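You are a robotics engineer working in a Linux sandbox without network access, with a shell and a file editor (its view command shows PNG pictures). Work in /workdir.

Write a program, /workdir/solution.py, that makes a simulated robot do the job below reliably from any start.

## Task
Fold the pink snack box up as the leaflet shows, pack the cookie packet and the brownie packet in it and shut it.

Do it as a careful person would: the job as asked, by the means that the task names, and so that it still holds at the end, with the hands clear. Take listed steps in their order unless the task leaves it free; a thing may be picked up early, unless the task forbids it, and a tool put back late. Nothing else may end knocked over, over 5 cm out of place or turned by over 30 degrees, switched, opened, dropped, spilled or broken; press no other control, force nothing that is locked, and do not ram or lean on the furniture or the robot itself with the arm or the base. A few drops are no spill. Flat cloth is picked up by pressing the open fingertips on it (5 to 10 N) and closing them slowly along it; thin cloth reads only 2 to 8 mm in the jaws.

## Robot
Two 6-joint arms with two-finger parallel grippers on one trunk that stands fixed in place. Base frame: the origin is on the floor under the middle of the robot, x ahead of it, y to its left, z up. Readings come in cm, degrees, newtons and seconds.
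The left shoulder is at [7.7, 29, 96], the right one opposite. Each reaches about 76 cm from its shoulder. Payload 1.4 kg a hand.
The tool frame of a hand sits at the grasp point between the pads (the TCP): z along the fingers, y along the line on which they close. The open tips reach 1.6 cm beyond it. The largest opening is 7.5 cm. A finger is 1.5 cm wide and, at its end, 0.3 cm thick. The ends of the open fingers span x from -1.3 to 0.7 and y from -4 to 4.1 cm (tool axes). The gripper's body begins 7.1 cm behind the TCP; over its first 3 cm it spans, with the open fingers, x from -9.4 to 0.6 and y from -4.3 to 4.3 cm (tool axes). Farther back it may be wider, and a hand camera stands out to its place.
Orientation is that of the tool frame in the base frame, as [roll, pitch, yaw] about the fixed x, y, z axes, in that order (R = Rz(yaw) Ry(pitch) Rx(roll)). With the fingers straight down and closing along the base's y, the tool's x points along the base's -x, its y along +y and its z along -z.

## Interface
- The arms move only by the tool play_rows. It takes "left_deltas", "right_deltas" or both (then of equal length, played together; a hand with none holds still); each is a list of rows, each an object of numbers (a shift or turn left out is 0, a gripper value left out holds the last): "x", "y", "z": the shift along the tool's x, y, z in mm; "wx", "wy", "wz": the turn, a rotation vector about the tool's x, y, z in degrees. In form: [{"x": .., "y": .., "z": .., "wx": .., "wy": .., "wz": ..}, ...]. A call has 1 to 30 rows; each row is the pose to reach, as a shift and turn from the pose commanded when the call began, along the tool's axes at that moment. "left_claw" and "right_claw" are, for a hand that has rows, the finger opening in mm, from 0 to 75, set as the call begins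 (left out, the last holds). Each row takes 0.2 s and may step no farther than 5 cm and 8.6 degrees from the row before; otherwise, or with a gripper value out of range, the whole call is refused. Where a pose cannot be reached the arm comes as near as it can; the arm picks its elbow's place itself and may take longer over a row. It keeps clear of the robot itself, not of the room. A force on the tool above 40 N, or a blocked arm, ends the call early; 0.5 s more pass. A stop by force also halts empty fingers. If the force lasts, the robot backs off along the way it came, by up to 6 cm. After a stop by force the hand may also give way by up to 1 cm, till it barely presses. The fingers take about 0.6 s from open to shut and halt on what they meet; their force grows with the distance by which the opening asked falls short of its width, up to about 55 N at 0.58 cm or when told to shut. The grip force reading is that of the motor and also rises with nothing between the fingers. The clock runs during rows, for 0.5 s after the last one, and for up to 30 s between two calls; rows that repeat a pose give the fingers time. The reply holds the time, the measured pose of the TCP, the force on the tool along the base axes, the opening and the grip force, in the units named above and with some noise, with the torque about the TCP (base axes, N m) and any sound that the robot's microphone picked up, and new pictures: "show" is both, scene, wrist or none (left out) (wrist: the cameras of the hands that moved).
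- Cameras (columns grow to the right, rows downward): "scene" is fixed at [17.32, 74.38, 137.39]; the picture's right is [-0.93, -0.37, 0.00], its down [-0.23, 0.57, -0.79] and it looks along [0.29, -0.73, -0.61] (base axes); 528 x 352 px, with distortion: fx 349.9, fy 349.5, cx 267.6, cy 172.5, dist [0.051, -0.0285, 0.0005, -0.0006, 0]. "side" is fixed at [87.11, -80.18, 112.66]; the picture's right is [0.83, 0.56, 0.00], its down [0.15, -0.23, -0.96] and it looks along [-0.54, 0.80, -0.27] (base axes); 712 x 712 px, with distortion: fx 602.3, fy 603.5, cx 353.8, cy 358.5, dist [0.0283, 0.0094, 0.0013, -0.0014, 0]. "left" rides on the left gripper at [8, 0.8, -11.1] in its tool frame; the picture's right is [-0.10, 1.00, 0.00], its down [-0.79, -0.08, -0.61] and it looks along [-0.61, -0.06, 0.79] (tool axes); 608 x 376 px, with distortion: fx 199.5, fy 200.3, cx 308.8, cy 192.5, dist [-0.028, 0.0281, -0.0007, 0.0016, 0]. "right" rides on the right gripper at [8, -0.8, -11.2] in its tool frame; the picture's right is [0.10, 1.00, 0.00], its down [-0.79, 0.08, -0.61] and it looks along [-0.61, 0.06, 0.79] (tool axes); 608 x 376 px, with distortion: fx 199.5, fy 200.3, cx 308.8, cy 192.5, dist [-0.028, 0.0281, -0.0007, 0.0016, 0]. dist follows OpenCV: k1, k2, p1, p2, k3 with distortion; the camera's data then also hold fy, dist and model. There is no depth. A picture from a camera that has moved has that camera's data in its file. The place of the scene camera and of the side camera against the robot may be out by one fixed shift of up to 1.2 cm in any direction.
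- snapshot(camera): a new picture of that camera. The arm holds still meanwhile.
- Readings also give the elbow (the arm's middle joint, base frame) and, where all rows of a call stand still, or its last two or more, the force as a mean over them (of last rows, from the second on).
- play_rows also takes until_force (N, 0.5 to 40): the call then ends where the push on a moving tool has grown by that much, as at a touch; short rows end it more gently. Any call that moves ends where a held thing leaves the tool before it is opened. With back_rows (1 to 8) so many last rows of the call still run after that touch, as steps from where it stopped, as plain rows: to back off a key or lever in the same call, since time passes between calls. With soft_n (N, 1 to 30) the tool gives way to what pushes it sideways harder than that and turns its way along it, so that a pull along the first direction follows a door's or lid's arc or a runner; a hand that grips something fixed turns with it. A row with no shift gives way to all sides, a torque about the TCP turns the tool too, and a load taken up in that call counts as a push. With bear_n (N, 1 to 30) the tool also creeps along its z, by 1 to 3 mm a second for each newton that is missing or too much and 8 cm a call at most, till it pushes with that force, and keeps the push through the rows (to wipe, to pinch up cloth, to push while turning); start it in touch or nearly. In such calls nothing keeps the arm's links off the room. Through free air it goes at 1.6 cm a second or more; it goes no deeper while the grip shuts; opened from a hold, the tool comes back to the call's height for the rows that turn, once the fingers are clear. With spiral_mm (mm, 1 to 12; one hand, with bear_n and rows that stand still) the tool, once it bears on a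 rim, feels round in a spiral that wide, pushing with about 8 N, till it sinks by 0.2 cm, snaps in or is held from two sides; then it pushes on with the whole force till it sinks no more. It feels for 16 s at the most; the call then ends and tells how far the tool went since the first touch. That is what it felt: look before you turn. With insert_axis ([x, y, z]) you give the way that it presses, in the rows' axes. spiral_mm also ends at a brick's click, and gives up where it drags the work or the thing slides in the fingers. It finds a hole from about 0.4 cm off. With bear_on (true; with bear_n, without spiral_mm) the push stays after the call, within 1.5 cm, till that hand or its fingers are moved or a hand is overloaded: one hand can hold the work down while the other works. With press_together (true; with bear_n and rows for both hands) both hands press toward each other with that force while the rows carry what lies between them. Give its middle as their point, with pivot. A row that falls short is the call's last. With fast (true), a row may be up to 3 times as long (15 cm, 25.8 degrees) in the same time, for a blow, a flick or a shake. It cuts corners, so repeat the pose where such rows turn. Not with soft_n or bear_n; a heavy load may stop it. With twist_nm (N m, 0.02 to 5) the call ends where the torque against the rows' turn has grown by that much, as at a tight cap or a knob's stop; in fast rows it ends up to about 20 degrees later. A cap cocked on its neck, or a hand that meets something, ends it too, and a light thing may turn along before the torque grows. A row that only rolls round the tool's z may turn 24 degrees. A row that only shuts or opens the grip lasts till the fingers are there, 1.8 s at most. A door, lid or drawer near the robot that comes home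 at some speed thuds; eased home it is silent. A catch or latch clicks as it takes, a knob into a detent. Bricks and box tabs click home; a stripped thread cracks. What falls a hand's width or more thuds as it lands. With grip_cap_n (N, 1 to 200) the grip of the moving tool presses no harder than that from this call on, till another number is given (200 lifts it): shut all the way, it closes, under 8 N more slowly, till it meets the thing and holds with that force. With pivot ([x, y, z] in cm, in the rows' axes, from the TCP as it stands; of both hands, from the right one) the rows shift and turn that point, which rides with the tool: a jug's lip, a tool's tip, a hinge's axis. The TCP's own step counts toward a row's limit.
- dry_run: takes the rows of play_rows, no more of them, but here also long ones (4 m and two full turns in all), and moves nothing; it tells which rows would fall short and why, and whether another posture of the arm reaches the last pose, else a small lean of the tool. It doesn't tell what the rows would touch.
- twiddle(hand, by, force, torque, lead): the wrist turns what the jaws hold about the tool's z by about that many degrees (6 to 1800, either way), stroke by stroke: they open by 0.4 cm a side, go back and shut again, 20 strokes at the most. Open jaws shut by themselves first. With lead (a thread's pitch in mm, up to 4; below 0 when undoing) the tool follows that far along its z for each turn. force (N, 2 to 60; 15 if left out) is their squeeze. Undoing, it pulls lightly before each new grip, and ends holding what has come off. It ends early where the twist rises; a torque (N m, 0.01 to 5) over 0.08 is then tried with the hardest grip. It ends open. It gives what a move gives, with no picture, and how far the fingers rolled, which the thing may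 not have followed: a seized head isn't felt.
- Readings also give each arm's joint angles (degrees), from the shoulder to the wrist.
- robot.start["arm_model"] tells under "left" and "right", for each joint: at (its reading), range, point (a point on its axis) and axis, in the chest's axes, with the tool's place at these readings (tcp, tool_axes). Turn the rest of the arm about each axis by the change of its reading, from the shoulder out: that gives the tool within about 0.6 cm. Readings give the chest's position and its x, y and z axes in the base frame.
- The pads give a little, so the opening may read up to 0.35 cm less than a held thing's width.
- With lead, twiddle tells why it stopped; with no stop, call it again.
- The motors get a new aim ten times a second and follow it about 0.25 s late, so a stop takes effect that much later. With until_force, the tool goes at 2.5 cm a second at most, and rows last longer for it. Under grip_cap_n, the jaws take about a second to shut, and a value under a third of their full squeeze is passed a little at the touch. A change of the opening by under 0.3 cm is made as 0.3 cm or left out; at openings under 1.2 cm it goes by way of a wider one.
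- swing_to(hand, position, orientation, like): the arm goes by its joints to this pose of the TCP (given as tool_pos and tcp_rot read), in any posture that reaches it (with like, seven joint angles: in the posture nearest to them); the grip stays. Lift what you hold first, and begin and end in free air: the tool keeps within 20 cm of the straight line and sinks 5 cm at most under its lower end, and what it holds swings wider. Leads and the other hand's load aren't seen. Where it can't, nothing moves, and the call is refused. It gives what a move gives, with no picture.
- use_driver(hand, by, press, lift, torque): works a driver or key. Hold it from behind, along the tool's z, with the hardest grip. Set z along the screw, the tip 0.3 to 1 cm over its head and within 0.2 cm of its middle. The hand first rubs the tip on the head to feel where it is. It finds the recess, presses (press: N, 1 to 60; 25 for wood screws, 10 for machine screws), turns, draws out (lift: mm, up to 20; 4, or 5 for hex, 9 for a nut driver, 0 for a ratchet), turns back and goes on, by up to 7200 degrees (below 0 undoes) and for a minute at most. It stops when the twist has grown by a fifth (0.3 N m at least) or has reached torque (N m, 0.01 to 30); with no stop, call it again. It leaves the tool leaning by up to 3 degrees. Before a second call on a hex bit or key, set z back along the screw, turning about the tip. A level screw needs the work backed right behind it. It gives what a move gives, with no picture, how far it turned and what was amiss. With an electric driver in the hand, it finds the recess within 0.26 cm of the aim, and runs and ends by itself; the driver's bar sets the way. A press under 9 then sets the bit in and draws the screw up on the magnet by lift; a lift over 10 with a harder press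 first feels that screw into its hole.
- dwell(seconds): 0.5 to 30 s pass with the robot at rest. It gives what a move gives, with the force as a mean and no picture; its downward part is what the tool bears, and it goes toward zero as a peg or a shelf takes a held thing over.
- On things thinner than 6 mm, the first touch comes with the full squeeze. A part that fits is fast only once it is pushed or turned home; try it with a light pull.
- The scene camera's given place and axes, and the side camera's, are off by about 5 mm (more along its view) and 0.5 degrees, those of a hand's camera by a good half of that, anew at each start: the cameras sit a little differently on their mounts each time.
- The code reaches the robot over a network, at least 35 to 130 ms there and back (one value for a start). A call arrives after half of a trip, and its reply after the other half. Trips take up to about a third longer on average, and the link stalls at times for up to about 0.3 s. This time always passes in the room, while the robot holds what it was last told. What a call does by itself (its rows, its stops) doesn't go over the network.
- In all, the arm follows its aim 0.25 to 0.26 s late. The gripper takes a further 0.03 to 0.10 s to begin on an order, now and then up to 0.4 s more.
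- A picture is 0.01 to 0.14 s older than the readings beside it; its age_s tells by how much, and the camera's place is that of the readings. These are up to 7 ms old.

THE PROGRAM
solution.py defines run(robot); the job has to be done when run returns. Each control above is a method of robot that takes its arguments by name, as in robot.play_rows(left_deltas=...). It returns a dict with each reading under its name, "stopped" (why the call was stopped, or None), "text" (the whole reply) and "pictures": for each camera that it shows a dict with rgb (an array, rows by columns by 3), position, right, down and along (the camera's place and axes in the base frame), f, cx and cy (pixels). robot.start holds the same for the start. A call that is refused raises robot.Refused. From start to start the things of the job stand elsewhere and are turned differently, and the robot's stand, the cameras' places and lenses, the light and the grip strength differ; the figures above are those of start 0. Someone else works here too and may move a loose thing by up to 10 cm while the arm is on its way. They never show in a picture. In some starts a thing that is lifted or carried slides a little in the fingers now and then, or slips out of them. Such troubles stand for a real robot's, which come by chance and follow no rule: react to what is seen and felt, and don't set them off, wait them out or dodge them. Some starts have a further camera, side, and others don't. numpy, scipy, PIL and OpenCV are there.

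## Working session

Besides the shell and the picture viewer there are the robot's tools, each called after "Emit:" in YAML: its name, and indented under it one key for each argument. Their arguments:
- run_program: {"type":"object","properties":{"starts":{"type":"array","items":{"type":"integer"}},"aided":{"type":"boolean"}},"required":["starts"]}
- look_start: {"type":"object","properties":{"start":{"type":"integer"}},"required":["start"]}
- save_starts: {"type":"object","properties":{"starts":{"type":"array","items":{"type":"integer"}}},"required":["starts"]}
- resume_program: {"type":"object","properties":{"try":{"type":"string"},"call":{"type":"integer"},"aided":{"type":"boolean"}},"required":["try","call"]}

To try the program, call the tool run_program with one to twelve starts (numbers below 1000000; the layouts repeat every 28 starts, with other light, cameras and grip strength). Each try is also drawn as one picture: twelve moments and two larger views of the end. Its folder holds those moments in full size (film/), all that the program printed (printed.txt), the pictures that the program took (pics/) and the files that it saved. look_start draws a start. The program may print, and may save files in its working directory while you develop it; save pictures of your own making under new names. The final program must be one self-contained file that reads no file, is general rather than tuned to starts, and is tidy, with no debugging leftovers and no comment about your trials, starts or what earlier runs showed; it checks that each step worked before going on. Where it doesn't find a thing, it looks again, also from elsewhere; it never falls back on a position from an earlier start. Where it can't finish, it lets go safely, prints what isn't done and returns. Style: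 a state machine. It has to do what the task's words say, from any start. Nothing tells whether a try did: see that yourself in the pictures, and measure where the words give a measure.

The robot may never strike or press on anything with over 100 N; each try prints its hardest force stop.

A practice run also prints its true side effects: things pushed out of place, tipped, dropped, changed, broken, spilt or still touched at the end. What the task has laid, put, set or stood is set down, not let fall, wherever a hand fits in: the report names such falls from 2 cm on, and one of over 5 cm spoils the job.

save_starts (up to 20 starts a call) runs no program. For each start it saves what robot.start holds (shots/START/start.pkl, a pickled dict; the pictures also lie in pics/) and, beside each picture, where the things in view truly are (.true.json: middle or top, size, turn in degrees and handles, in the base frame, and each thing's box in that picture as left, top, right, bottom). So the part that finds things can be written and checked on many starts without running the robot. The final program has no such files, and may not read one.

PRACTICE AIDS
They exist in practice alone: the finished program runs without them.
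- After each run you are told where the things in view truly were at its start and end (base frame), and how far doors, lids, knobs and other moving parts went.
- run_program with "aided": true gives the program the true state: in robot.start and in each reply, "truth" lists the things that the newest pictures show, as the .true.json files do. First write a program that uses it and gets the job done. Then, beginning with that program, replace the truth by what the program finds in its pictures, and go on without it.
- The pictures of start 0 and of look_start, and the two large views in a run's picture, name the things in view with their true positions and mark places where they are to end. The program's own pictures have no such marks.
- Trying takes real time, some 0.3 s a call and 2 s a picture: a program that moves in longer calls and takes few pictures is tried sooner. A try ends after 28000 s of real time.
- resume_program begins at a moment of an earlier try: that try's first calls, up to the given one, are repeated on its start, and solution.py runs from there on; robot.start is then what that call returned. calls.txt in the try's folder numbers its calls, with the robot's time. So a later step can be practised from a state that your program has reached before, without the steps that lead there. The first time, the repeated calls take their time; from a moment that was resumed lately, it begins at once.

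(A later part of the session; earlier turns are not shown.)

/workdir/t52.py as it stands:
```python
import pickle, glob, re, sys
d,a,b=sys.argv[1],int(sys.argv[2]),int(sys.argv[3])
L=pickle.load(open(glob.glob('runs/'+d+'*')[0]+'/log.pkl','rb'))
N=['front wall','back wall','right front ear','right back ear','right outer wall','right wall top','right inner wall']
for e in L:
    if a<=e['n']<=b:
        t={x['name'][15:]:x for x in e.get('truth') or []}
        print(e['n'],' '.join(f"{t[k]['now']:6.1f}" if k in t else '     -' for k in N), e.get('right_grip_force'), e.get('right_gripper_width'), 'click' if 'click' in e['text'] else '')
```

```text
truly, at the start (base frame, cm): pink snack box middle [44.6, 22.1, 76.1], turned -100.0 degrees; cookie packet middle [45.5, -12.0, 77.6], turned -24.0 degrees; pink snack box inside top [45.0, 22.1, 76.3], turned -100.0 degrees; brownie packet middle [53.5, -15.6, 77.6], turned -24.0 degrees; pink snack box right front ear middle [34.2, 12.5, 76.1], turned to -0.0 degrees (shut 90.0, open 0.0); pink snack box front wall middle [36.0, 23.6, 76.1], turned to 0.0 degrees (shut 90.0, open 0.0); pink snack box right outer wall middle [42.7, 10.8, 76.1], turned to 0.0 degrees (shut 90.0, open 0.0); pink snack box right wall top middle [42.2, 7.8, 76.1], turned to 0.0 degrees (shut 90.0, open 0.0); pink snack box right inner wall middle [41.7, 5.0, 76.1], turned to 0.0 degrees (shut 90.0, open 0.0); pink snack box left front ear middle [37.9, 34.6, 76.1], turned to -0.0 degrees (shut 90.0, open 0.0); pink snack box right back ear middle [51.3, 9.6, 76.1], turned to 0.0 degrees (shut 90.0, open 0.0); pink snack box back wall middle [53.3, 20.7, 76.1], turned to -0.0 degrees (shut 90.0, open 0.0); pink snack box left outer wall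 middle [46.5, 33.5, 76.1], turned to 0.0 degrees (shut 90.0, open 0.0); pink snack box left wall top middle [47.0, 36.4, 76.1], turned to 0.0 degrees (shut 90.0, open 0.0); pink snack box left inner wall middle [47.5, 39.3, 76.1], turned to 0.0 degrees (shut 90.0, open 0.0); pink snack box left back ear middle [55.0, 31.7, 76.1], turned to 0.0 degrees (shut 90.0, open 0.0)
truly, at the end (base frame, cm): pink snack box middle [41.5, 7.8, 76.1], turned -83.0 degrees; cookie packet middle [42.3, 4.5, 77.3], turned -84.0 degrees; pink snack box inside top [41.9, 7.8, 76.3], turned -83.0 degrees; brownie packet middle [41.3, 11.1, 77.3], turned -76.0 degrees; snack board middle [49.5, -13.8, 76.3], turned -24.0 degrees; pink snack box right wall top middle [42.6, -0.7, 81.5], turned to 84.7 degrees (shut 90.0, open 0.0); pink snack box right front ear middle [39.1, -1.1, 78.7], turned to 89.5 degrees (shut 90.0, open 0.0); pink snack box right outer wall middle [42.6, -1.0, 78.8], turned to 89.5 degrees (shut 90.0, open 0.0); pink snack box right inner wall middle [42.5, -0.3, 78.9], turned to 94.5 degrees (shut 90.0, open 0.0); pink snack box left wall top middle [40.5, 16.2, 81.5], turned to 85.4 degrees (shut 90.0, open 0.0); pink snack box right lid wing middle [42.4, 0.4, 79.3], turned to 98.6 degrees (shut 90.0, open 0.0); pink snack box left front ear middle [37.1, 15.8, 78.7], turned to 89.9 degrees (shut 90.0, open 0.0); pink snack box left outer wall middle [40.5, 16.6, 78.8], turned to 89.5 degrees (shut 90.0, open 0.0); pink snack box right back ear middle [45.9, -0.3, 78.6], turned to 89.5 degrees (shut 90.0, open 0.0); pink snack box left inner wall middle [40.6, 15.8, 78.9], turned to 93.8 degrees (shut 90.0, open 0.0); pink snack box left lid wing middle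 [40.7, 15.0, 79.3], turned to 103.3 degrees (shut 90.0, open 0.0)
truly, parts that move: pink snack box right front ear turns from 90 (shut) to 0 (open) degrees: -0 at the start, -0 to 168.8 on the way, 89.5 at the end; pink snack box front wall turns from 90 (shut) to 0 (open) degrees: 0 at the start, -3.5 to 90.1 on the way, 89.7 at the end; pink snack box right outer wall turns from 90 (shut) to 0 (open) degrees: 0 at the start, 0 to 90.7 on the way, 89.5 at the end; pink snack box right wall top turns from 90 (shut) to 0 (open) degrees: 0 at the start, 0 to 97.1 on the way, 84.7 at the end; pink snack box right inner wall turns from 90 (shut) to 0 (open) degrees: 0 at the start, 0 to 109.2 on the way, 94.5 at the end; pink snack box left front ear turns from 90 (shut) to 0 (open) degrees: -0 at the start, -0 to 168.3 on the way, 89.9 at the end; pink snack box right back ear turns from 90 (shut) to 0 (open) degrees: 0 at the start, -72.8 to 163.8 on the way, 89.5 at the end; pink snack box back wall turns from 90 (shut) to 0 (open) degrees: -0 at the start, -0.3 to 160.8 on the way, 90.7 at the end

start 157: the program ran to its end; ended at 981 s after 377 calls; force stops 0; side effects: none; picture: runs/042_start157/film.png
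truly, at the start (base frame, cm): pink snack box middle [40.1, 16.3, 76.1], turned -98.0 degrees; cookie packet middle [44.8, -19.6, 77.6], turned 144.0 degrees; pink snack box inside top [40.5, 16.2, 76.3], turned -98.0 degrees; brownie packet middle [37.7, -14.4, 77.6], turned 144.0 degrees; pink snack box front wall middle [31.4, 17.4, 76.1], turned to 0.0 degrees (shut 90.0, open 0.0); pink snack box left front ear middle [33.0, 28.5, 76.1], turned to -0.0 degrees (shut 90.0, open 0.0); pink snack box left outer wall middle [41.6, 27.7, 76.1], turned to 0.0 degrees (shut 90.0, open 0.0); pink snack box left wall top middle [42.0, 30.6, 76.1], turned to 0.0 degrees (shut 90.0, open 0.0); pink snack box right front ear middle [30.0, 6.3, 76.1], turned to -0.0 degrees (shut 90.0, open 0.0); pink snack box back wall middle [48.8, 15.1, 76.1], turned to -0.0 degrees (shut 90.0, open 0.0); pink snack box right outer wall middle [38.6, 4.9, 76.1], turned to 0.0 degrees (shut 90.0, open 0.0); pink snack box left inner wall middle [42.4, 33.6, 76.1], turned to 0.0 degrees (shut 90.0, open 0.0); pink snack box left back ear middle [50.2, 26.2, 76.1], turned to 0.0 degrees (shut 90.0, open 0.0); pink snack box right wall top middle [38.2, 1.9, 76.1], turned to 0.0 degrees (shut 90.0, open 0.0); pink snack box right back ear middle [47.2, 4.0, 76.1], turned to 0.0 degrees (shut 90.0, open 0.0); pink snack box right inner wall middle [37.8, -1.0, 76.1], turned to 0.0 degrees (shut 90.0, open 0.0)
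truly, at the end (base frame, cm): pink snack box middle [41.2, 6.2, 76.1], turned -81.0 degrees; cookie packet middle [42.4, 2.9, 77.3], turned 103.0 degrees; pink snack box inside top [41.6, 6.2, 76.3], turned -81.0 degrees; brownie packet middle [41.4, 9.2, 77.3], turned 100.0 degrees; snack board middle [41.3, -17.0, 76.3], turned 144.0 degrees; pink snack box right wall top middle [42.5, -2.2, 81.5], turned to 83.8 degrees (shut 90.0, open 0.0); pink snack box right front ear middle [39.1, -2.7, 78.7], turned to 89.5 degrees (shut 90.0, open 0.0); pink snack box right outer wall middle [42.5, -2.6, 78.8], turned to 89.5 degrees (shut 90.0, open 0.0); pink snack box right inner wall middle [42.4, -1.9, 78.9], turned to 95.4 degrees (shut 90.0, open 0.0); pink snack box right lid wing middle [42.3, -1.1, 79.3], turned to 99.0 degrees (shut 90.0, open 0.0); pink snack box left wall top middle [40.0, 14.6, 81.5], turned to 85.1 degrees (shut 90.0, open 0.0); pink snack box right back ear middle [45.9, -1.7, 78.6], turned to 89.5 degrees (shut 90.0, open 0.0); pink snack box left outer wall middle [39.9, 14.9, 78.8], turned to 89.5 degrees (shut 90.0, open 0.0); pink snack box left front ear middle [36.6, 14.1, 78.7], turned to 89.5 degrees (shut 90.0, open 0.0); pink snack box left inner wall middle [40.0, 14.2, 78.9], turned to 94.1 degrees (shut 90.0, open 0.0); pink snack box left back ear middle [43.3, 15.1, 78.6], turned to 89.5 degrees (shut 90.0, open 0.0)
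truly, parts that move: pink snack box front wall turns from 90 (shut) to 0 (open) degrees: 0 at the start, -3.5 to 89.7 on the way, 89.7 at the end; pink snack box left front ear turns from 90 (shut) to 0 (open) degrees: -0 at the start, -0 to 161.1 on the way, 89.5 at the end; pink snack box left outer wall turns from 90 (shut) to 0 (open) degrees: 0 at the start, -0.1 to 90.6 on the way, 89.5 at the end; pink snack box left wall top turns from 90 (shut) to 0 (open) degrees: 0 at the start, -0.6 to 98.5 on the way, 85.1 at the end; pink snack box right front ear turns from 90 (shut) to 0 (open) degrees: -0 at the start, -0 to 163.5 on the way, 89.5 at the end; pink snack box back wall turns from 90 (shut) to 0 (open) degrees: -0 at the start, -0.2 to 151.2 on the way, 90.7 at the end; pink snack box right outer wall turns from 90 (shut) to 0 (open) degrees: 0 at the start, -0.5 to 90.5 on the way, 89.5 at the end; pink snack box left inner wall turns from 90 (shut) to 0 (open) degrees: 0 at the start, 0 to 110.3 on the way, 94.1 at the end

start 159: the program ran to its end; ended at 1229 s after 465 calls; force stops 0; side effects: none; picture: runs/042_start159/film.png
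truly, at the start (base frame, cm): pink snack box middle [44.9, 19.0, 76.1], turned -65.0 degrees; cookie packet middle [59.3, -5.5, 77.6], turned -164.0 degrees; pink snack box inside top [45.2, 19.2, 76.3], turned -65.0 degrees; brownie packet middle [50.9, -8.0, 77.6], turned -164.0 degrees; pink snack box front wall middle [36.9, 15.3, 76.1], turned to 0.0 degrees (shut 90.0, open 0.0); pink snack box left front ear middle [32.3, 25.5, 76.1], turned to -0.0 degrees (shut 90.0, open 0.0); pink snack box left outer wall middle [40.0, 29.4, 76.1], turned to 0.0 degrees (shut 90.0, open 0.0); pink snack box left wall top middle [38.7, 32.1, 76.1], turned to 0.0 degrees (shut 90.0, open 0.0); pink snack box left inner wall middle [37.5, 34.8, 76.1], turned to 0.0 degrees (shut 90.0, open 0.0); pink snack box right front ear middle [41.8, 5.2, 76.1], turned to -0.0 degrees (shut 90.0, open 0.0); pink snack box back wall middle [52.8, 22.8, 76.1], turned to -0.0 degrees (shut 90.0, open 0.0); pink snack box left back ear middle [48.0, 32.8, 76.1], turned to 0.0 degrees (shut 90.0, open 0.0); pink snack box right outer wall middle [49.7, 8.6, 76.1], turned to 0.0 degrees (shut 90.0, open 0.0); pink snack box right wall top middle [51.0, 5.9, 76.1], turned to 0.0 degrees (shut 90.0, open 0.0); pink snack box right back ear middle [57.5, 12.5, 76.1], turned to 0.0 degrees (shut 90.0, open 0.0); pink snack box right inner wall middle [52.2, 3.2, 76.1], turned to 0.0 degrees (shut 90.0, open 0.0)
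truly, at the end (base frame, cm): pink snack box middle [42.3, 9.8, 76.1], turned -70.0 degrees; cookie packet middle [41.6, 13.0, 77.3], turned -70.0 degrees; pink snack box inside top [42.7, 9.9, 76.3], turned -70.0 degrees; brownie packet middle [43.8, 7.0, 77.3], turned -70.0 degrees; pink snack box left wall top middle [39.4, 17.8, 81.5], turned to 83.5 degrees (shut 90.0, open 0.0); pink snack box left outer wall middle [39.3, 18.1, 78.8], turned to 89.5 degrees (shut 90.0, open 0.0); pink snack box left back ear middle [42.6, 19.0, 78.6], turned to 89.5 degrees (shut 90.0, open 0.0); pink snack box left inner wall middle [39.5, 17.4, 78.9], turned to 95.7 degrees (shut 90.0, open 0.0); pink snack box left front ear middle [36.2, 16.6, 78.7], turned to 89.7 degrees (shut 90.0, open 0.0); pink snack box left lid wing middle [39.8, 16.6, 79.3], turned to 103.2 degrees (shut 90.0, open 0.0); pink snack box right front ear middle [42.0, 0.6, 78.7], turned to 89.5 degrees (shut 90.0, open 0.0); pink snack box right wall top middle [45.3, 1.8, 81.5], turned to 85.8 degrees (shut 90.0, open 0.0); snack board middle [55.8, -10.8, 76.3], turned -144.0 degrees; pink snack box right outer wall middle [45.4, 1.5, 78.8], turned to 89.5 degrees (shut 90.0, open 0.0); pink snack box right inner wall middle [45.1, 2.1, 78.9], turned to 93.4 degrees (shut 90.0, open 0.0); pink snack box right lid wing middle [44.8, 2.9, 79.3], turned to 102.1 degrees (shut 90.0, open 0.0)
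truly, parts that move: pink snack box front wall turns from 90 (shut) to 0 (open) degrees: 0 at the start, -3.6 to 89.8 on the way, 89.7 at the end; pink snack box left front ear turns from 90 (shut) to 0 (open) degrees: -0 at the start, -0 to 166 on the way, 89.7 at the end; pink snack box left outer wall turns from 90 (shut) to 0 (open) degrees: 0 at the start, -0.2 to 90.5 on the way, 89.5 at the end; pink snack box left wall top turns from 90 (shut) to 0 (open) degrees: 0 at the start, -0.7 to 98.2 on the way, 83.5 at the end; pink snack box left inner wall turns from 90 (shut) to 0 (open) degrees: 0 at the start, 0 to 106 on the way, 95.7 at the end; pink snack box right front ear turns from 90 (shut) to 0 (open) degrees: -0 at the start, -0 to 162.4 on the way, 89.5 at the end; pink snack box back wall turns from 90 (shut) to 0 (open) degrees: -0 at the start, -0.4 to 155.1 on the way, 90.7 at the end; pink snack box left back ear turns from 90 (shut) to 0 (open) degrees: 0 at the start, -55.4 to 157 on the way, 89.5 at the end

start 163: the program ran to its end; ended at 721 s after 258 calls; force stops 1, the hardest at 40 N; side effects: none; picture: runs/042_start163/film.png
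truly, at the start (base frame, cm): pink snack box middle [44.3, 14.3, 76.1], turned -121.0 degrees; cookie packet middle [52.0, -15.0, 77.6], turned -108.0 degrees; pink snack box inside top [44.6, 14.1, 76.3], turned -121.0 degrees; brownie packet middle [49.3, -23.4, 77.6], turned -108.0 degrees; pink snack box right front ear middle [31.1, 9.0, 76.1], turned to -0.0 degrees (shut 90.0, open 0.0); pink snack box front wall middle [36.7, 18.7, 76.1], turned to 0.0 degrees (shut 90.0, open 0.0); pink snack box right outer wall middle [38.4, 4.4, 76.1], turned to 0.0 degrees (shut 90.0, open 0.0); pink snack box right wall top middle [36.9, 1.8, 76.1], turned to 0.0 degrees (shut 90.0, open 0.0); pink snack box right inner wall middle [35.4, -0.7, 76.1], turned to 0.0 degrees (shut 90.0, open 0.0); pink snack box left front ear middle [42.5, 28.3, 76.1], turned to -0.0 degrees (shut 90.0, open 0.0); pink snack box right back ear middle [46.0, 0.2, 76.1], turned to 0.0 degrees (shut 90.0, open 0.0); pink snack box left outer wall middle [50.1, 24.2, 76.1], turned to 0.0 degrees (shut 90.0, open 0.0); pink snack box back wall middle [51.8, 9.8, 76.1], turned to -0.0 degrees (shut 90.0, open 0.0); pink snack box left wall top middle [51.6, 26.7, 76.1], turned to 0.0 degrees (shut 90.0, open 0.0); pink snack box left inner wall middle [53.1, 29.2, 76.1], turned to 0.0 degrees (shut 90.0, open 0.0); pink snack box left back ear middle [57.4, 19.5, 76.1], turned to 0.0 degrees (shut 90.0, open 0.0)
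truly, at the end (base frame, cm): pink snack box middle [44.6, 7.4, 76.1], turned -97.0 degrees; cookie packet middle [52.0, -15.0, 77.6], turned -108.0 degrees; pink snack box inside top [45.0, 7.3, 76.3], turned -97.0 degrees; brownie packet middle [49.3, -23.4, 77.6], turned -108.0 degrees; snack board middle [50.7, -19.2, 76.3], turned -108.0 degrees; pink snack box right wall top middle [43.2, -4.6, 80.6], turned to 55.7 degrees (shut 90.0, open 0.0); pink snack box right inner wall middle [43.5, -2.3, 82.2], turned to 44.5 degrees (shut 90.0, open 0.0); pink snack box right lid wing middle [50.0, -3.0, 87.6], turned to 1.0 degrees (shut 90.0, open 0.0); pink snack box right front ear middle [38.1, -0.4, 79.8], turned to 89.0 degrees (shut 90.0, open 0.0); pink snack box right outer wall middle [43.4, -3.1, 78.2], turned to 50.5 degrees (shut 90.0, open 0.0); pink snack box left inner wall middle [46.8, 24.7, 76.3], turned to 0.4 degrees (shut 90.0, open 0.0); pink snack box left front ear middle [40.2, 16.5, 79.8], turned to 90.3 degrees (shut 90.0, open 0.0); pink snack box left wall top middle [46.4, 21.8, 76.2], turned to 0.1 degrees (shut 90.0, open 0.0); pink snack box right back ear middle [47.1, -1.6, 78.8], turned to 87.2 degrees (shut 90.0, open 0.0); pink snack box left outer wall middle [46.0, 18.8, 76.2], turned to 0.5 degrees (shut 90.0, open 0.0); pink snack box left lid wing middle [52.4, 16.1, 87.6], turned to -0.9 degrees (shut 90.0, open 0.0)
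truly, parts that move: pink snack box right front ear turns from 90 (shut) to 0 (open) degrees: -0 at the start, -0 to 158.1 on the way, 89 at the end; pink snack box front wall turns from 90 (shut) to 0 (open) degrees: 0 at the start, -3.5 to 91.8 on the way, 52.9 at the end; pink snack box right outer wall turns from 90 (shut) to 0 (open) degrees: 0 at the start, -0.8 to 90.5 on the way, 50.5 at the end; pink snack box right wall top turns from 90 (shut) to 0 (open) degrees: 0 at the start, 0 to 98.3 on the way, 55.7 at the end; pink snack box right inner wall turns from 90 (shut) to 0 (open) degrees: 0 at the start, 0 to 78.2 on the way, 44.5 at the end; pink snack box left front ear turns from 90 (shut) to 0 (open) degrees: -0 at the start, -0 to 166.2 on the way, 90.3 at the end; pink snack box right back ear turns from 90 (shut) to 0 (open) degrees: 0 at the start, -48.9 to 160.1 on the way, 87.2 at the end; pink snack box left outer wall turns from 90 (shut) to 0 (open) degrees: 0 at the start, -0.1 to 9.4 on the way, 0.5 at the end
```

```bash
cd /workdir
for s in 140 141 142 143 147 149 154 157 159; do echo "# $s $(grep -hE "Setback|Not done|Traceback|STOP" runs/042_start$s/out.txt | cut -c1-60 | tr '\n' ';') $(grep -h "felt\|lid seen" runs/042_start$s/out.txt | cut -c1-32 | tr '\n' ';')"; done; for s in 151 163; do echo "#### $s"; awk '/-> square_back/{on=1} on' runs/042_start$s/out.txt | grep -v " look \|^way\|^==.*None" | cut -c1-135 | head -48; done
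```

```text
# 140 210 STOP stopped in row 3 (left hand): the held thing left t; lid seen 46 61;374 felt True r 1.3,-3.9,5.2 F -;lid seen 87 87;
# 141 376 STOP stopped in row 5 (right hand): the held thing left ; lid seen 42 61;385 felt True r 1.5,-4.2,5.1 F -;lid seen 94 80;
# 142 351 STOP stopped in row 7 (right hand): the held thing left ; lid seen 45 55;361 felt True r 1.3,-4.3,5.1 F -;lid seen 87 86;
# 143 360 STOP stopped in row 1 (right hand): the held thing left ; lid seen 46 59;368 felt True r 1.2,-3.9,5.3 F -;lid seen 93 82;
# 147  lid seen 43 58;356 felt True r 1.1,-4.0,5.1 F -;lid seen 90 94;
# 149  lid seen 47 50;395 felt True r 1.3,-4.2,5.1 F -;lid seen 87 97;
# 154 382 STOP stopped in row 4 (right hand): the held thing left ; lid seen 45 59;393 felt True r 1.5,-4.3,5.0 F -;lid seen 96 79;
# 157 358 STOP stopped in row 7 (right hand): the held thing left ; lid seen 48 50;366 felt True r 1.1,-4.2,5.1 F -;lid seen 87 100;
# 159 Setback in fold_tuck: the box has shifted; lid seen 44 57;455 felt True r 1.1,-4.2,5.1 F 0;lid seen 87 97;
#### 151
== 157 t450 c138 -> square_back F=89 B=66 efR=96 ebR=88 efL=94 ebL=94 co=32.6,-7.6,77.6,-19 br=40.9,-10.4,77.6,-19 box=40.1,19.5,-92
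 plan square_back r cost 4.0 worst 0/6 2.9 strain 0.0 ball 71 gap 0.2 table [ 29  69  62 -21 145 -17]
room [ 40  20 -91] 2.9 [ 47  18 -92] 32.1 [ 37  21 -80] 1.2
160 carried l -4.9,-5.0,4.6 F -0,-1,-1 w 0.24 F=85 B=67 box=38.4,20.6,-81,t2,z76.4
route right lack 0.6
165 squared r 6.2,8.3,11.6 F -1,-0,0 w 0.0 F=87 B=90 wR=2 box=37.8,20.8,-81
166 left r 6.2,12.2,10.5 F -1,-0,0 w 0.0 B=89
== 166 t480 c149 -> fold_side F=87 B=89 tuck=-1 efR=96 ebR=88 wR=2 efL=94 ebL=94 co=32.6,-7.6,77.6,-19 br=40.9,-10.4,77.6,-19 box=37.8,
side Roll(flap='innerR', place=-1, tilt=22, camera=-1, lean=22) 32
170 carried l -5.2,-6.4,4.4 F 1,0,-0 w 0.24 B=88 oL=9 box=37.8,20.9,-81,t9,z77.6
171 under r 18.5,-1.2,-4.1 F -4,1,-3 w 0.0 box=37.8,21.0,-81,t9,z77.6
172 carried l -5.1,-6.2,4.7 F 1,0,-3 w 0.24 F=86 B=87 oR=10 tR=6 iR=5 oL=1 box=38.0,21.0,-81,t1,z76.3
174 outer r 9.9,-1.1,10.1 F -2,0,-1 w 0.0 oR=79 tR=8 iR=7 box=38.0,21.1,-80
175 carried l -5.2,-6.1,4.4 F 0,0,-0 w 0.24 F=89 tR=7 iR=6 box=38.0,21.0,-80
180 carried l -5.1,-6.0,4.5 F 0,-0,-1 w 0.24 F=88 ebR=89 oR=82 tR=5 iR=4 wR=1 box=39.3,10.9,-96,t1,z76.3
184 roll 25 r 7.4,-1.7,9.9 F -3,1,-2 w 2.49 F=89 ebR=90 oR=90 tR=13 iR=11 box=39.3,10.9,-96
185 roll 50 r 5.6,-1.5,8.9 F -2,1,-4 w 4.19 ebR=91 tR=35 iR=14
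186 roll 75 r 4.4,-1.4,7.0 F 0,1,-3 w 5.29 ebR=90 tR=64 iR=13
187 roll 100 r 4.9,-1.4,5.0 F 1,1,-3 w 5.59 ebR=89 oR=84 tR=94
188 roll 122 r 5.3,-1.3,4.4 F 1,1,-6 w 4.61 tR=86 iR=31
189 roll 140 r 6.4,-1.2,3.3 F 1,1,-5 w 3.62 efR=89 oR=88 tR=98 iR=40
190 shut r 7.8,-1.1,3.2 F 0,1,-2 w 1.78 efR=90 oR=89 tR=97 iR=63
== 190 t524 c162 -> lock_side F=89 B=87 efR=90 ebR=89 oR=89 tR=97 iR=63 wR=1 efL=94 ebL=94 oL=1 co=32.6,-7.6,77.6,-19 br=40.9,-10.4,77.
191 lock 200 r 7.8,-1.1,3.3 F 0,1,-2 w 1.59 ebR=90 oR=90 tR=88 iR=74
192 lock 6 r 7.9,-1.2,3.0 F -1,2,-16 w 1.68 ebR=89 oR=89 tR=90 iR=72
193 lock 25 r 7.9,-1.1,3.1 F -1,2,-6 w 1.63 ebR=90 tR=88 iR=74
194 lock 25 r 7.9,-0.9,3.1 F 0,1,-2 w 1.74 ebR=89 tR=90 iR=72
195 carried l -5.1,-6.2,4.3 F 0,0,-1 w 0.24 F=87 efR=89 iR=73
195 carried r 8.3,-1.5,4.6 F 0,-0,0 w 1.73 
197 lock 200 r 7.8,-1.0,3.1 F 1,1,-1 w 1.52 efR=90 ebR=90 oR=90 tR=83 iR=82
198 lock 10 r 8.0,-1.2,2.8 F -0,1,-20 w 1.56 oR=89 tR=84 efL=93
199 lock 25 r 7.8,-1.0,3.1 F -0,2,-5 w 1.53 tR=83 iR=83
200 lock 25 r 7.8,-0.8,3.0 F 1,0,-1 w 1.72 efR=89 ebR=89 tR=84 iR=80
201 carried l -5.1,-5.8,4.3 F 0,0,-1 w 0.24 F=91 efR=90 tR=85 iR=79 box=39.3,10.8,-96
201 carried r 8.4,-1.3,4.5 F 0,-0,0 w 1.73 
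203 lock 200 r 7.9,-0.9,3.0 F 1,0,-1 w 1.29 F=92 ebR=90 oR=90 tR=74 iR=96
204 lock 4 r 8.0,-0.9,2.8 F -0,1,-13 w 1.34 F=91 iR=97
205 lock 25 r 8.0,-0.9,2.9 F -1,1,-5 w 1.27 F=92 tR=73 iR=98
206 lock 25 r 7.8,-0.7,3.1 F 0,0,-1 w 1.78 oR=89 tR=75 iR=89
207 carried l -5.0,-6.2,4.3 F 0,0,-1 w 0.24 F=87 efR=89 ebR=89 oR=88 tR=77 iR=87
207 carried r 8.4,-1.3,4.6 F 0,0,-0 w 1.79 
209 lock 200 r 8.1,-0.9,3.1 F -0,0,-2 w 0.87 F=86 B=86 efR=90 ebR=90 oR=90 tR=69 iR=111 box=39.3,10.8,-97
210 lock 8 r 8.2,-1.0,2.8 F -1,1,-18 w 0.87 
211 lock 25 r 8.1,-0.8,3.0 F -1,1,-6 w 0.87 
212 lock 25 r 7.8,-0.7,3.0 F 0,-0,-1 w 1.78 efR=89 ebR=89 oR=88 tR=70 iR=94
213 carried l -5.2,-5.7,4.6 F 1,0,-3 w 0.24 F=92 efR=90 oR=89 tR=71 box=39.3,10.8,-96,t2,z76.3
213 carried r 8.4,-1.0,4.7 F -0,-0,-1 w 1.78 
215 lock 200 r 8.2,-0.6,3.1 F -0,-0,-1 w 0.86 ebR=90 oR=90 tR=69 iR=111 box=39.3,10.8,-97,t1,z76.2
#### 163
== 194 t590 c202 -> square_back F=90 B=70 efR=92 ebR=93 wR=1 efL=97 ebL=91 co=52.0,-15.0,77.6,-108 br=49.3,-23.4,77.6,-108 box=42.8,9.8
197 squared r 6.1,6.5,11.3 F -0,-0,0 w 0.0 B=90
198 left r 6.0,9.8,11.3 F -0,-0,-0 w 0.0 
== 198 t606 c206 -> fold_side F=90 B=90 lid=1 tuck=-1 efR=92 ebR=93 wR=1 efL=97 ebL=91 co=52.0,-15.0,77.6,-108 br=49.3,-23.4,77.6,-108 
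side Roll(flap='innerR', place=-1, tilt=22, camera=-1, lean=22) 50
202 carried l -4.6,-6.0,4.3 F 1,0,-1 w 0.24 F=89 oL=9 box=42.9,9.9,-104,t10,z77.7
203 under r 17.5,-0.5,-2.5 F -0,-1,0 w 0.0 oR=-1
204 carried l -4.4,-5.8,4.5 F 1,0,-2 w 0.24 F=88 oR=13 tR=7 iR=6 oL=1 box=43.0,9.7,-104,t1,z76.3
206 outer r 9.5,-0.7,10.1 F -2,-0,-1 w 0.0 F=89 B=89 oR=78 tR=8 iR=7 box=43.0,9.9,-104
210 carried l -4.3,-5.7,4.7 F 1,-0,-1 w 0.24 F=87 oR=79 tR=5 iR=4 efL=96 box=43.3,7.5,-94,t2,z76.3
214 roll 25 r 7.0,-1.2,10.1 F -3,1,-2 w 2.49 F=89 oR=90 tR=10 iR=8 box=43.1,7.8,-94,t1,z76.2
215 roll 50 r 5.7,-1.0,9.0 F -2,0,-3 w 4.18 tR=24 iR=14 box=43.1,7.8,-93
216 roll 75 r 4.7,-1.0,7.1 F -1,0,-4 w 5.28 tR=51 iR=12
217 roll 100 r 4.7,-1.1,5.1 F 0,0,-3 w 5.59 oR=87 tR=82 box=43.0,7.8,-93
218 roll 122 r 5.4,-1.0,4.4 F -0,1,-6 w 4.69 oR=80 tR=89 iR=21
219 roll 140 r 5.9,-0.9,3.9 F 1,1,-7 w 3.61 oR=82 tR=77 iR=44
220 shut r 7.4,-0.8,3.6 F 0,1,-3 w 1.5 efR=90 ebR=90 oR=89 tR=98 iR=61
== 220 t649 c220 -> lock_side F=89 B=89 efR=90 ebR=90 oR=89 tR=98 iR=61 wR=1 efL=96 ebL=91 oL=1 co=52.0,-15.0,77.6,-108 br=49.3,-23.4,7
221 lock 200 r 7.4,-0.8,3.6 F 0,1,-3 w 1.32 F=88 tR=95 iR=66
222 lock 6 r 7.5,-1.1,2.9 F -1,2,-15 w 1.41 box=43.1,7.8,-93
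223 lock 25 r 7.4,-0.8,3.3 F -1,2,-6 w 1.36 
224 lock 25 r 7.3,-0.7,3.2 F 1,1,-2 w 1.72 tR=96 iR=61 box=43.0,7.8,-94
225 carried l -4.3,-6.3,4.3 F 1,0,-1 w 0.24 F=87 box=43.0,7.9,-94
225 carried r 7.8,-1.3,4.8 F 0,0,-0 w 1.72 
227 lock 200 r 7.3,-0.9,3.1 F 1,1,-1 w 1.43 efR=89 tR=95 iR=66
228 lock 10 r 7.6,-1.4,2.3 F 0,1,-17 w 1.54 tR=94
229 lock 25 r 7.3,-0.8,2.9 F -0,2,-4 w 1.5 iR=67
230 lock 25 r 7.3,-0.7,3.4 F 1,1,-2 w 1.85 ebR=89 tR=93 iR=61
231 carried l -4.4,-6.0,4.3 F 1,0,-1 w 0.24 F=91 efR=90 ebR=90 box=43.0,7.9,-94,t1,z76.2
231 carried r 7.6,-1.3,4.9 F 0,0,-0 w 1.85 
233 lock 200 r 7.3,-0.8,3.3 F 1,1,-2 w 1.36 tR=92 iR=70 box=43.0,7.9,-94
234 lock 4 r 7.4,-1.0,2.8 F -0,2,-12 w 1.47 
235 lock 25 r 7.4,-0.8,3.1 F -1,2,-5 w 1.41 tR=89 iR=74
236 lock 25 r 7.2,-0.7,3.3 F 0,1,-2 w 1.85 oR=88 tR=88 iR=67 box=43.0,7.8,-94
237 carried l -4.3,-6.3,4.2 F -0,0,-1 w 0.24 F=86 efR=89 ebR=89 iR=66 box=43.0,7.9,-94
237 carried r 7.5,-1.3,4.9 F -0,0,-1 w 1.85 
239 lock 200 r 7.4,-0.7,3.2 F 1,1,-1 w 1.36 efR=90 ebR=90 oR=89 tR=90 iR=72
240 lock 8 r 7.4,-1.1,2.5 F -0,1,-16 w 1.45 efR=89
241 lock 25 r 7.4,-0.7,3.0 F -1,2,-5 w 1.43 iR=73
242 lock 25 r 7.3,-0.5,3.4 F 0,0,-2 w 1.67 tR=91 iR=68
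243 carried l -4.5,-5.8,4.3 F 1,0,-2 w 0.24 F=92 efR=90 tR=90 box=43.0,7.9,-94,t1,z76.3
243 carried r 7.7,-1.1,5.0 F 0,0,-1 w 1.67 
245 lock 200 r 7.4,-0.6,3.2 F 1,0,-1 w 1.3 tR=87 iR=77 box=43.1,7.9,-94
246 lock 14 r 7.6,-1.3,2.1 F 0,1,-23 w 1.34 
The tabs of a side wall do not click home
247 STOP stopped in row 2 (right hand): the force on the tool passed its limit at 40 N (the readings are from after the stop); the comm
247 lock 200 r 6.1,-1.5,0.4 F -0,-1,1 w 3.3 tR=86 iR=78 ebL=90 box=43.1,7.8,-95
248 lock 200 r 5.2,-1.1,5.4 F -2,1,-2 w 5.5 B=88 lid=0 efR=89 ebR=89 oR=66 tR=66 iR=50 box=43.1,7.6,-95,t1,z76.2
```

```bash
cd /workdir; python3 t52.py 042_start163 216 246 | cut -c1-70; python3 t52.py 042_start151 208 219 | cut -c1-70; grep -h " look " runs/042_start163/out.txt | awk '$1>=199 && $1<=214' | cut -c1-100;  grep -h " look " runs/042_start151/out.txt | awk '$1>=176 && $1<=184' | cut -c1-100
```

```text
216   88.6      -   91.6   92.9   90.5   51.0   12.1 0.0 5.28 
217   88.6   88.8   91.6   92.9   87.2   82.2   11.7 0.3 5.59 
218   88.6   88.8   91.6   92.9   80.5   88.7   21.3 0.3 4.69 
219   88.6   88.8   91.8   92.8   82.5   77.3   44.5 1.3 3.61 
220   88.6   88.8   89.5   89.5   88.9   98.3   60.8 4.4 1.5 
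221   88.5   88.8   89.5   89.5   88.9   94.9   65.7 54.7 1.32 
222   88.4   88.8   89.5   89.5   88.9   94.8   65.8 10.7 1.41 
223   88.4   88.8   89.5   89.5   88.9   94.6   66.1 26.0 1.36 
224   88.5   88.8   89.5   89.5   88.8   96.4   61.3 2.2 1.72 
225   86.9   88.8   89.5   89.5   88.8   96.4   60.9 2.9 1.72 
226   86.9   88.8   89.5   89.5   88.7   96.3   60.5 3.0 1.74 
227   86.8   88.7   89.4   89.5   88.9   94.8   65.9 50.0 1.43 
228   86.7   88.7   89.4   89.5   88.9   94.5   66.2 12.8 1.54 
229   86.7   88.7   89.4   89.5   88.9   94.2   66.7 26.2 1.5 
230   86.7   88.7   89.4   89.4   88.6   93.0   61.2 2.0 1.85 
231   90.7   88.7   89.5   89.5   88.6   92.9   60.9 2.4 1.85 
232   91.2   88.7   89.5   89.4   88.6   92.6   60.1 2.4 1.85 
233   91.2   88.7   89.5   89.5   88.8   92.1   69.8 52.2 1.36 
234   91.2   88.7   89.5   89.5   88.8   91.7   70.2 7.4 1.47 
235   91.2   88.7   89.5   89.5   88.8   89.4   73.5 23.4 1.41 
236   91.3   88.7   89.5   89.5   88.3   88.3   66.8 2.3 1.85 
237   86.2   88.7   89.3   89.4   88.3   88.1   66.5 2.6 1.85 
238   86.0   88.7   89.3   89.4   88.3   88.1   66.1 3.2 1.85 
239   85.8   88.7   89.6   89.6   88.8   90.4   72.2 55.0 1.36 
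240   85.8   88.7   89.4   89.5   88.8   90.2   72.5 11.0 1.45 
241   85.7   88.7   89.4   89.5   88.7   89.6   73.4 24.6 1.43 
242   85.7   88.7   89.4   89.5   88.6   90.7   67.7 2.1 1.67 
243   91.5   88.7   89.5   89.5   88.6   90.5   67.6 2.3 1.67 
244   91.5   88.7   89.5   89.5   88.6   90.5   66.7 3.2 1.69 
245   91.5   88.6   89.5   89.5   88.8   87.4   76.6 54.4 1.3 
246   91.5   88.6   89.5   89.5   88.7   87.1   77.0 16.4 1.34 
208   86.5   86.6   89.4   89.4   88.4   76.6   86.8 1.6 1.79 
209   86.5   86.4   89.6   89.6   90.0   69.3  110.7 39.2 0.87 
210   86.4   86.4   89.6   89.6   90.0   69.4  110.6 38.6 0.87 
211   86.4   86.4   89.6   89.6   90.0   69.4  110.6 39.0 0.87 
212   86.4   86.4   89.4   89.4   88.5   70.3   93.9 1.4 1.78 
213   91.6   86.4   89.5   89.4   88.6   70.7   93.6 0.8 1.78 
214   91.7   86.4   89.5   89.4   88.5   70.7   93.2 1.2 1.78 
215   91.7   86.4   89.6   89.6   90.0   68.6  111.4 39.1 0.86 
216   91.7   86.4   89.6   89.6   90.0   69.0  111.0 38.2 0.86 
217   91.7   86.3   89.6   89.5   89.7   69.7  107.5 0.0 3.55 
218   91.7   86.3   89.6   89.1   86.7   66.0   69.4 0.0 5.55 
219   91.7      -   89.6   89.1   86.4   64.2   67.5 0.0 4.15 
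200 look  r 0.85 n160 d -1.9,-1.4,-1.8 ebR=94 
208 look  l+r 0.70 n254 d -1.9,-1.3,-1.6  
213 look  l+r 0.74 n273 d -1.8,-1.5,-1.3 iR=7/4 
178 look  l+r 0.82 n280 d -0.1,0.4,0.2  
183 look  l+r 0.76 n281 d -0.0,0.2,0.1  
```

```bash
cd /workdir; awk '/-> lock_side/{n++} n>=1' runs/042_start144/out.txt | grep -v "^way\|^==.*None" | cut -c1-135 | awk '/-> fold_side/{on=1} on' | head -44
```

```text
== 198 t614 c234 -> fold_side F=88 B=88 efR=90 ebR=90 oR=90 tR=84 iR=96 wR=1 efL=95 ebL=92 oL=1 tL=1 co=59.7,-16.3,77.6,149 br=52.1,-11
side Roll(flap='innerL', place=0, tilt=30, camera=-1, lean=22) 50
200 look  l 0.68 n139 d 1.1,0.3,0.6  
202 carried r 8.4,-1.7,3.3 F 1,-0,1 w 0.86 box=40.3,5.8,-94,t10,z77.8
203 under l -17.6,0.1,-3.0 F 0,-0,-0 w 0.0 
204 carried r 9.4,-1.9,3.4 F -1,0,-0 w 0.86 oL=10 tL=5 iL=4 box=40.3,4.7,-95,t2,z76.4
206 outer l -9.6,-0.3,9.7 F 1,-0,0 w 0.0 tR=85 iR=95 oL=77 tL=6 iL=5 wL=60 box=40.3,4.7,-95,t1,z76.3
208 look  r+l 0.77 n237 d 1.0,0.4,0.2 tL=3/6 
209 roll 25 l -8.6,-0.3,9.4 F 5,1,-3 w 2.48 oL=91 tL=5 iL=3 wL=92 box=40.4,4.7,-95
210 roll 50 l -8.0,-0.0,8.7 F 7,2,-6 w 4.09 ebL=93 tL=8 iL=5 wL=112 box=40.5,4.4,-95
211 roll 75 l -7.8,0.3,7.6 F 7,2,-10 w 5.21 ebL=95 tL=16 iL=8 wL=139
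212 roll 100 l -8.2,0.6,6.5 F 6,4,-14 w 5.45 efL=97 ebL=97 tL=21 wL=146
213 roll 122 l -8.1,0.7,6.3 F 5,8,-21 w 4.55 ebL=96 tL=29 iL=-1 wL=147
214 roll 140 l -8.2,0.7,5.9 F 4,9,-24 w 3.46 efL=96 tL=37 iL=-5 wL=152
215 shut l -8.1,1.4,6.5 F 3,10,-23 w 0.0 ebL=93 oL=90 tL=22 iL=-1 wL=133
== 215 t670 c264 -> lock_side F=88 efR=90 ebR=90 oR=90 tR=85 iR=95 efL=96 ebL=93 oL=90 tL=22 iL=-1 wL=133 co=59.7,-16.3,77.6,149 br=52.
216 lock 25 l -8.1,1.4,6.5 F 3,10,-23 w 0.0 ebL=92
Setback in lock_side: a side wall has slipped from the fingers
== 218 t674 c264 -> take_stock F=88 efR=90 ebR=90 oR=90 tR=86 iR=95 efL=95 ebL=92 oL=86 tL=20 iL=2 wL=114 co=59.7,-16.3,77.6,149 br=52.
224 look  s 0.75 n46 d 0.9,0.4,1.2 efL=98 ebL=96 oL=59 tL=3/17 
226 look  r 0.84 n235 d 0.8,0.3,1.0 ebL=92 oL=53 tL=9 iL=7 
229 look  l 0.83 n105 d 1.0,0.2,0.6 oL=136/51 tL=10/17 iL=7/1 
stock {'front': 88, 'back': 87, 'ear_fR': 90, 'ear_bR': 90, 'outerR': 90, 'topR': 84, 'innerR': 96, 'ear_fL': 95, 'ear_bL': 91, 'outerL
 plan plan_grip r cost 21.9 worst 2/3 21.0 strain 5.2 ball 64 gap -1.7 tuck [29 62 44 87 98 31]
route right lack 0.35
232 look  r 0.26 n179 d 2.2,-2.9,-1.4 oL=136 tL=10 iL=7 
Setback in take_stock: the box is not as it should be
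== 233 t795 c380 -> take_stock F=88 B=88 lid=-1 efR=90 ebR=90 oR=90 tR=85 iR=94 wR=-1 wL=85 co=59.7,-16.3,77.6,149 br=52.1,-11.8,77.6,1
route right lack 0.05
238 look  s 0.87 n75 d 0.9,0.4,1.4 wR=2/-1 ebL=95/92 oL=57/50 tL=4/17 
240 look  r 0.73 n139 d 0.8,0.3,0.5 wR=2/-1 ebL=95 oL=55 tL=5 
243 look  l 0.86 n190 d 0.8,0.1,0.2 tL=7/17 iL=10/1 
stock {'front': 88, 'back': 87, 'ear_fR': 90, 'ear_bR': 90, 'outerR': 90, 'topR': 84, 'innerR': 96, 'ear_fL': 95, 'ear_bL': 92, 'outerL
 plan plan_grip r cost 137.2 worst 1/3 136.3 strain 129.2 ball 70 gap -0.7 wingR [  35   51   71   69  104 -166]
246 look  r 0.90 n102 d 0.8,0.2,0.6 efL=95 oL=52 tL=7 iL=9 
251 round r 10.5,0.3,8.5 F 2,-2,-9 w 3.56 lid=0 box=39.7,8.6,-72
252 shut r 10.5,0.3,8.5 F 2,-2,-9 w 0.0 
Setback in take_stock: the fingers have missed the card
== 252 t912 c521 -> take_stock F=88 B=88 efR=90 ebR=90 oR=90 tR=85 iR=94 wR=-1 wL=85 co=59.7,-16.3,77.6,149 br=52.1,-11.8,77.6,149 box=
257 look  s 0.86 n75 d 0.7,0.5,-0.2 efL=98/95 ebL=96/92 oL=53/50 tL=7/17 iL=7/1 
259 look  r 0.67 n131 d 0.5,0.2,-0.0 ebL=96 oL=51 tL=7 iL=6 
262 look  l 0.85 n179 d 0.7,0.1,-0.4 tL=8/17 iL=9/1 
stock {'front': 88, 'back': 87, 'ear_fR': 90, 'ear_bR': 90, 'outerR': 90, 'topR': 84, 'innerR': 96, 'ear_fL': 94, 'ear_bL': 92, 'outerL
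 plan plan_grip r cost 139.7 worst 1/3 138.8 strain 132.2 ball 70 gap -0.7 wingR [  35   51   71   69  104 -166]
```

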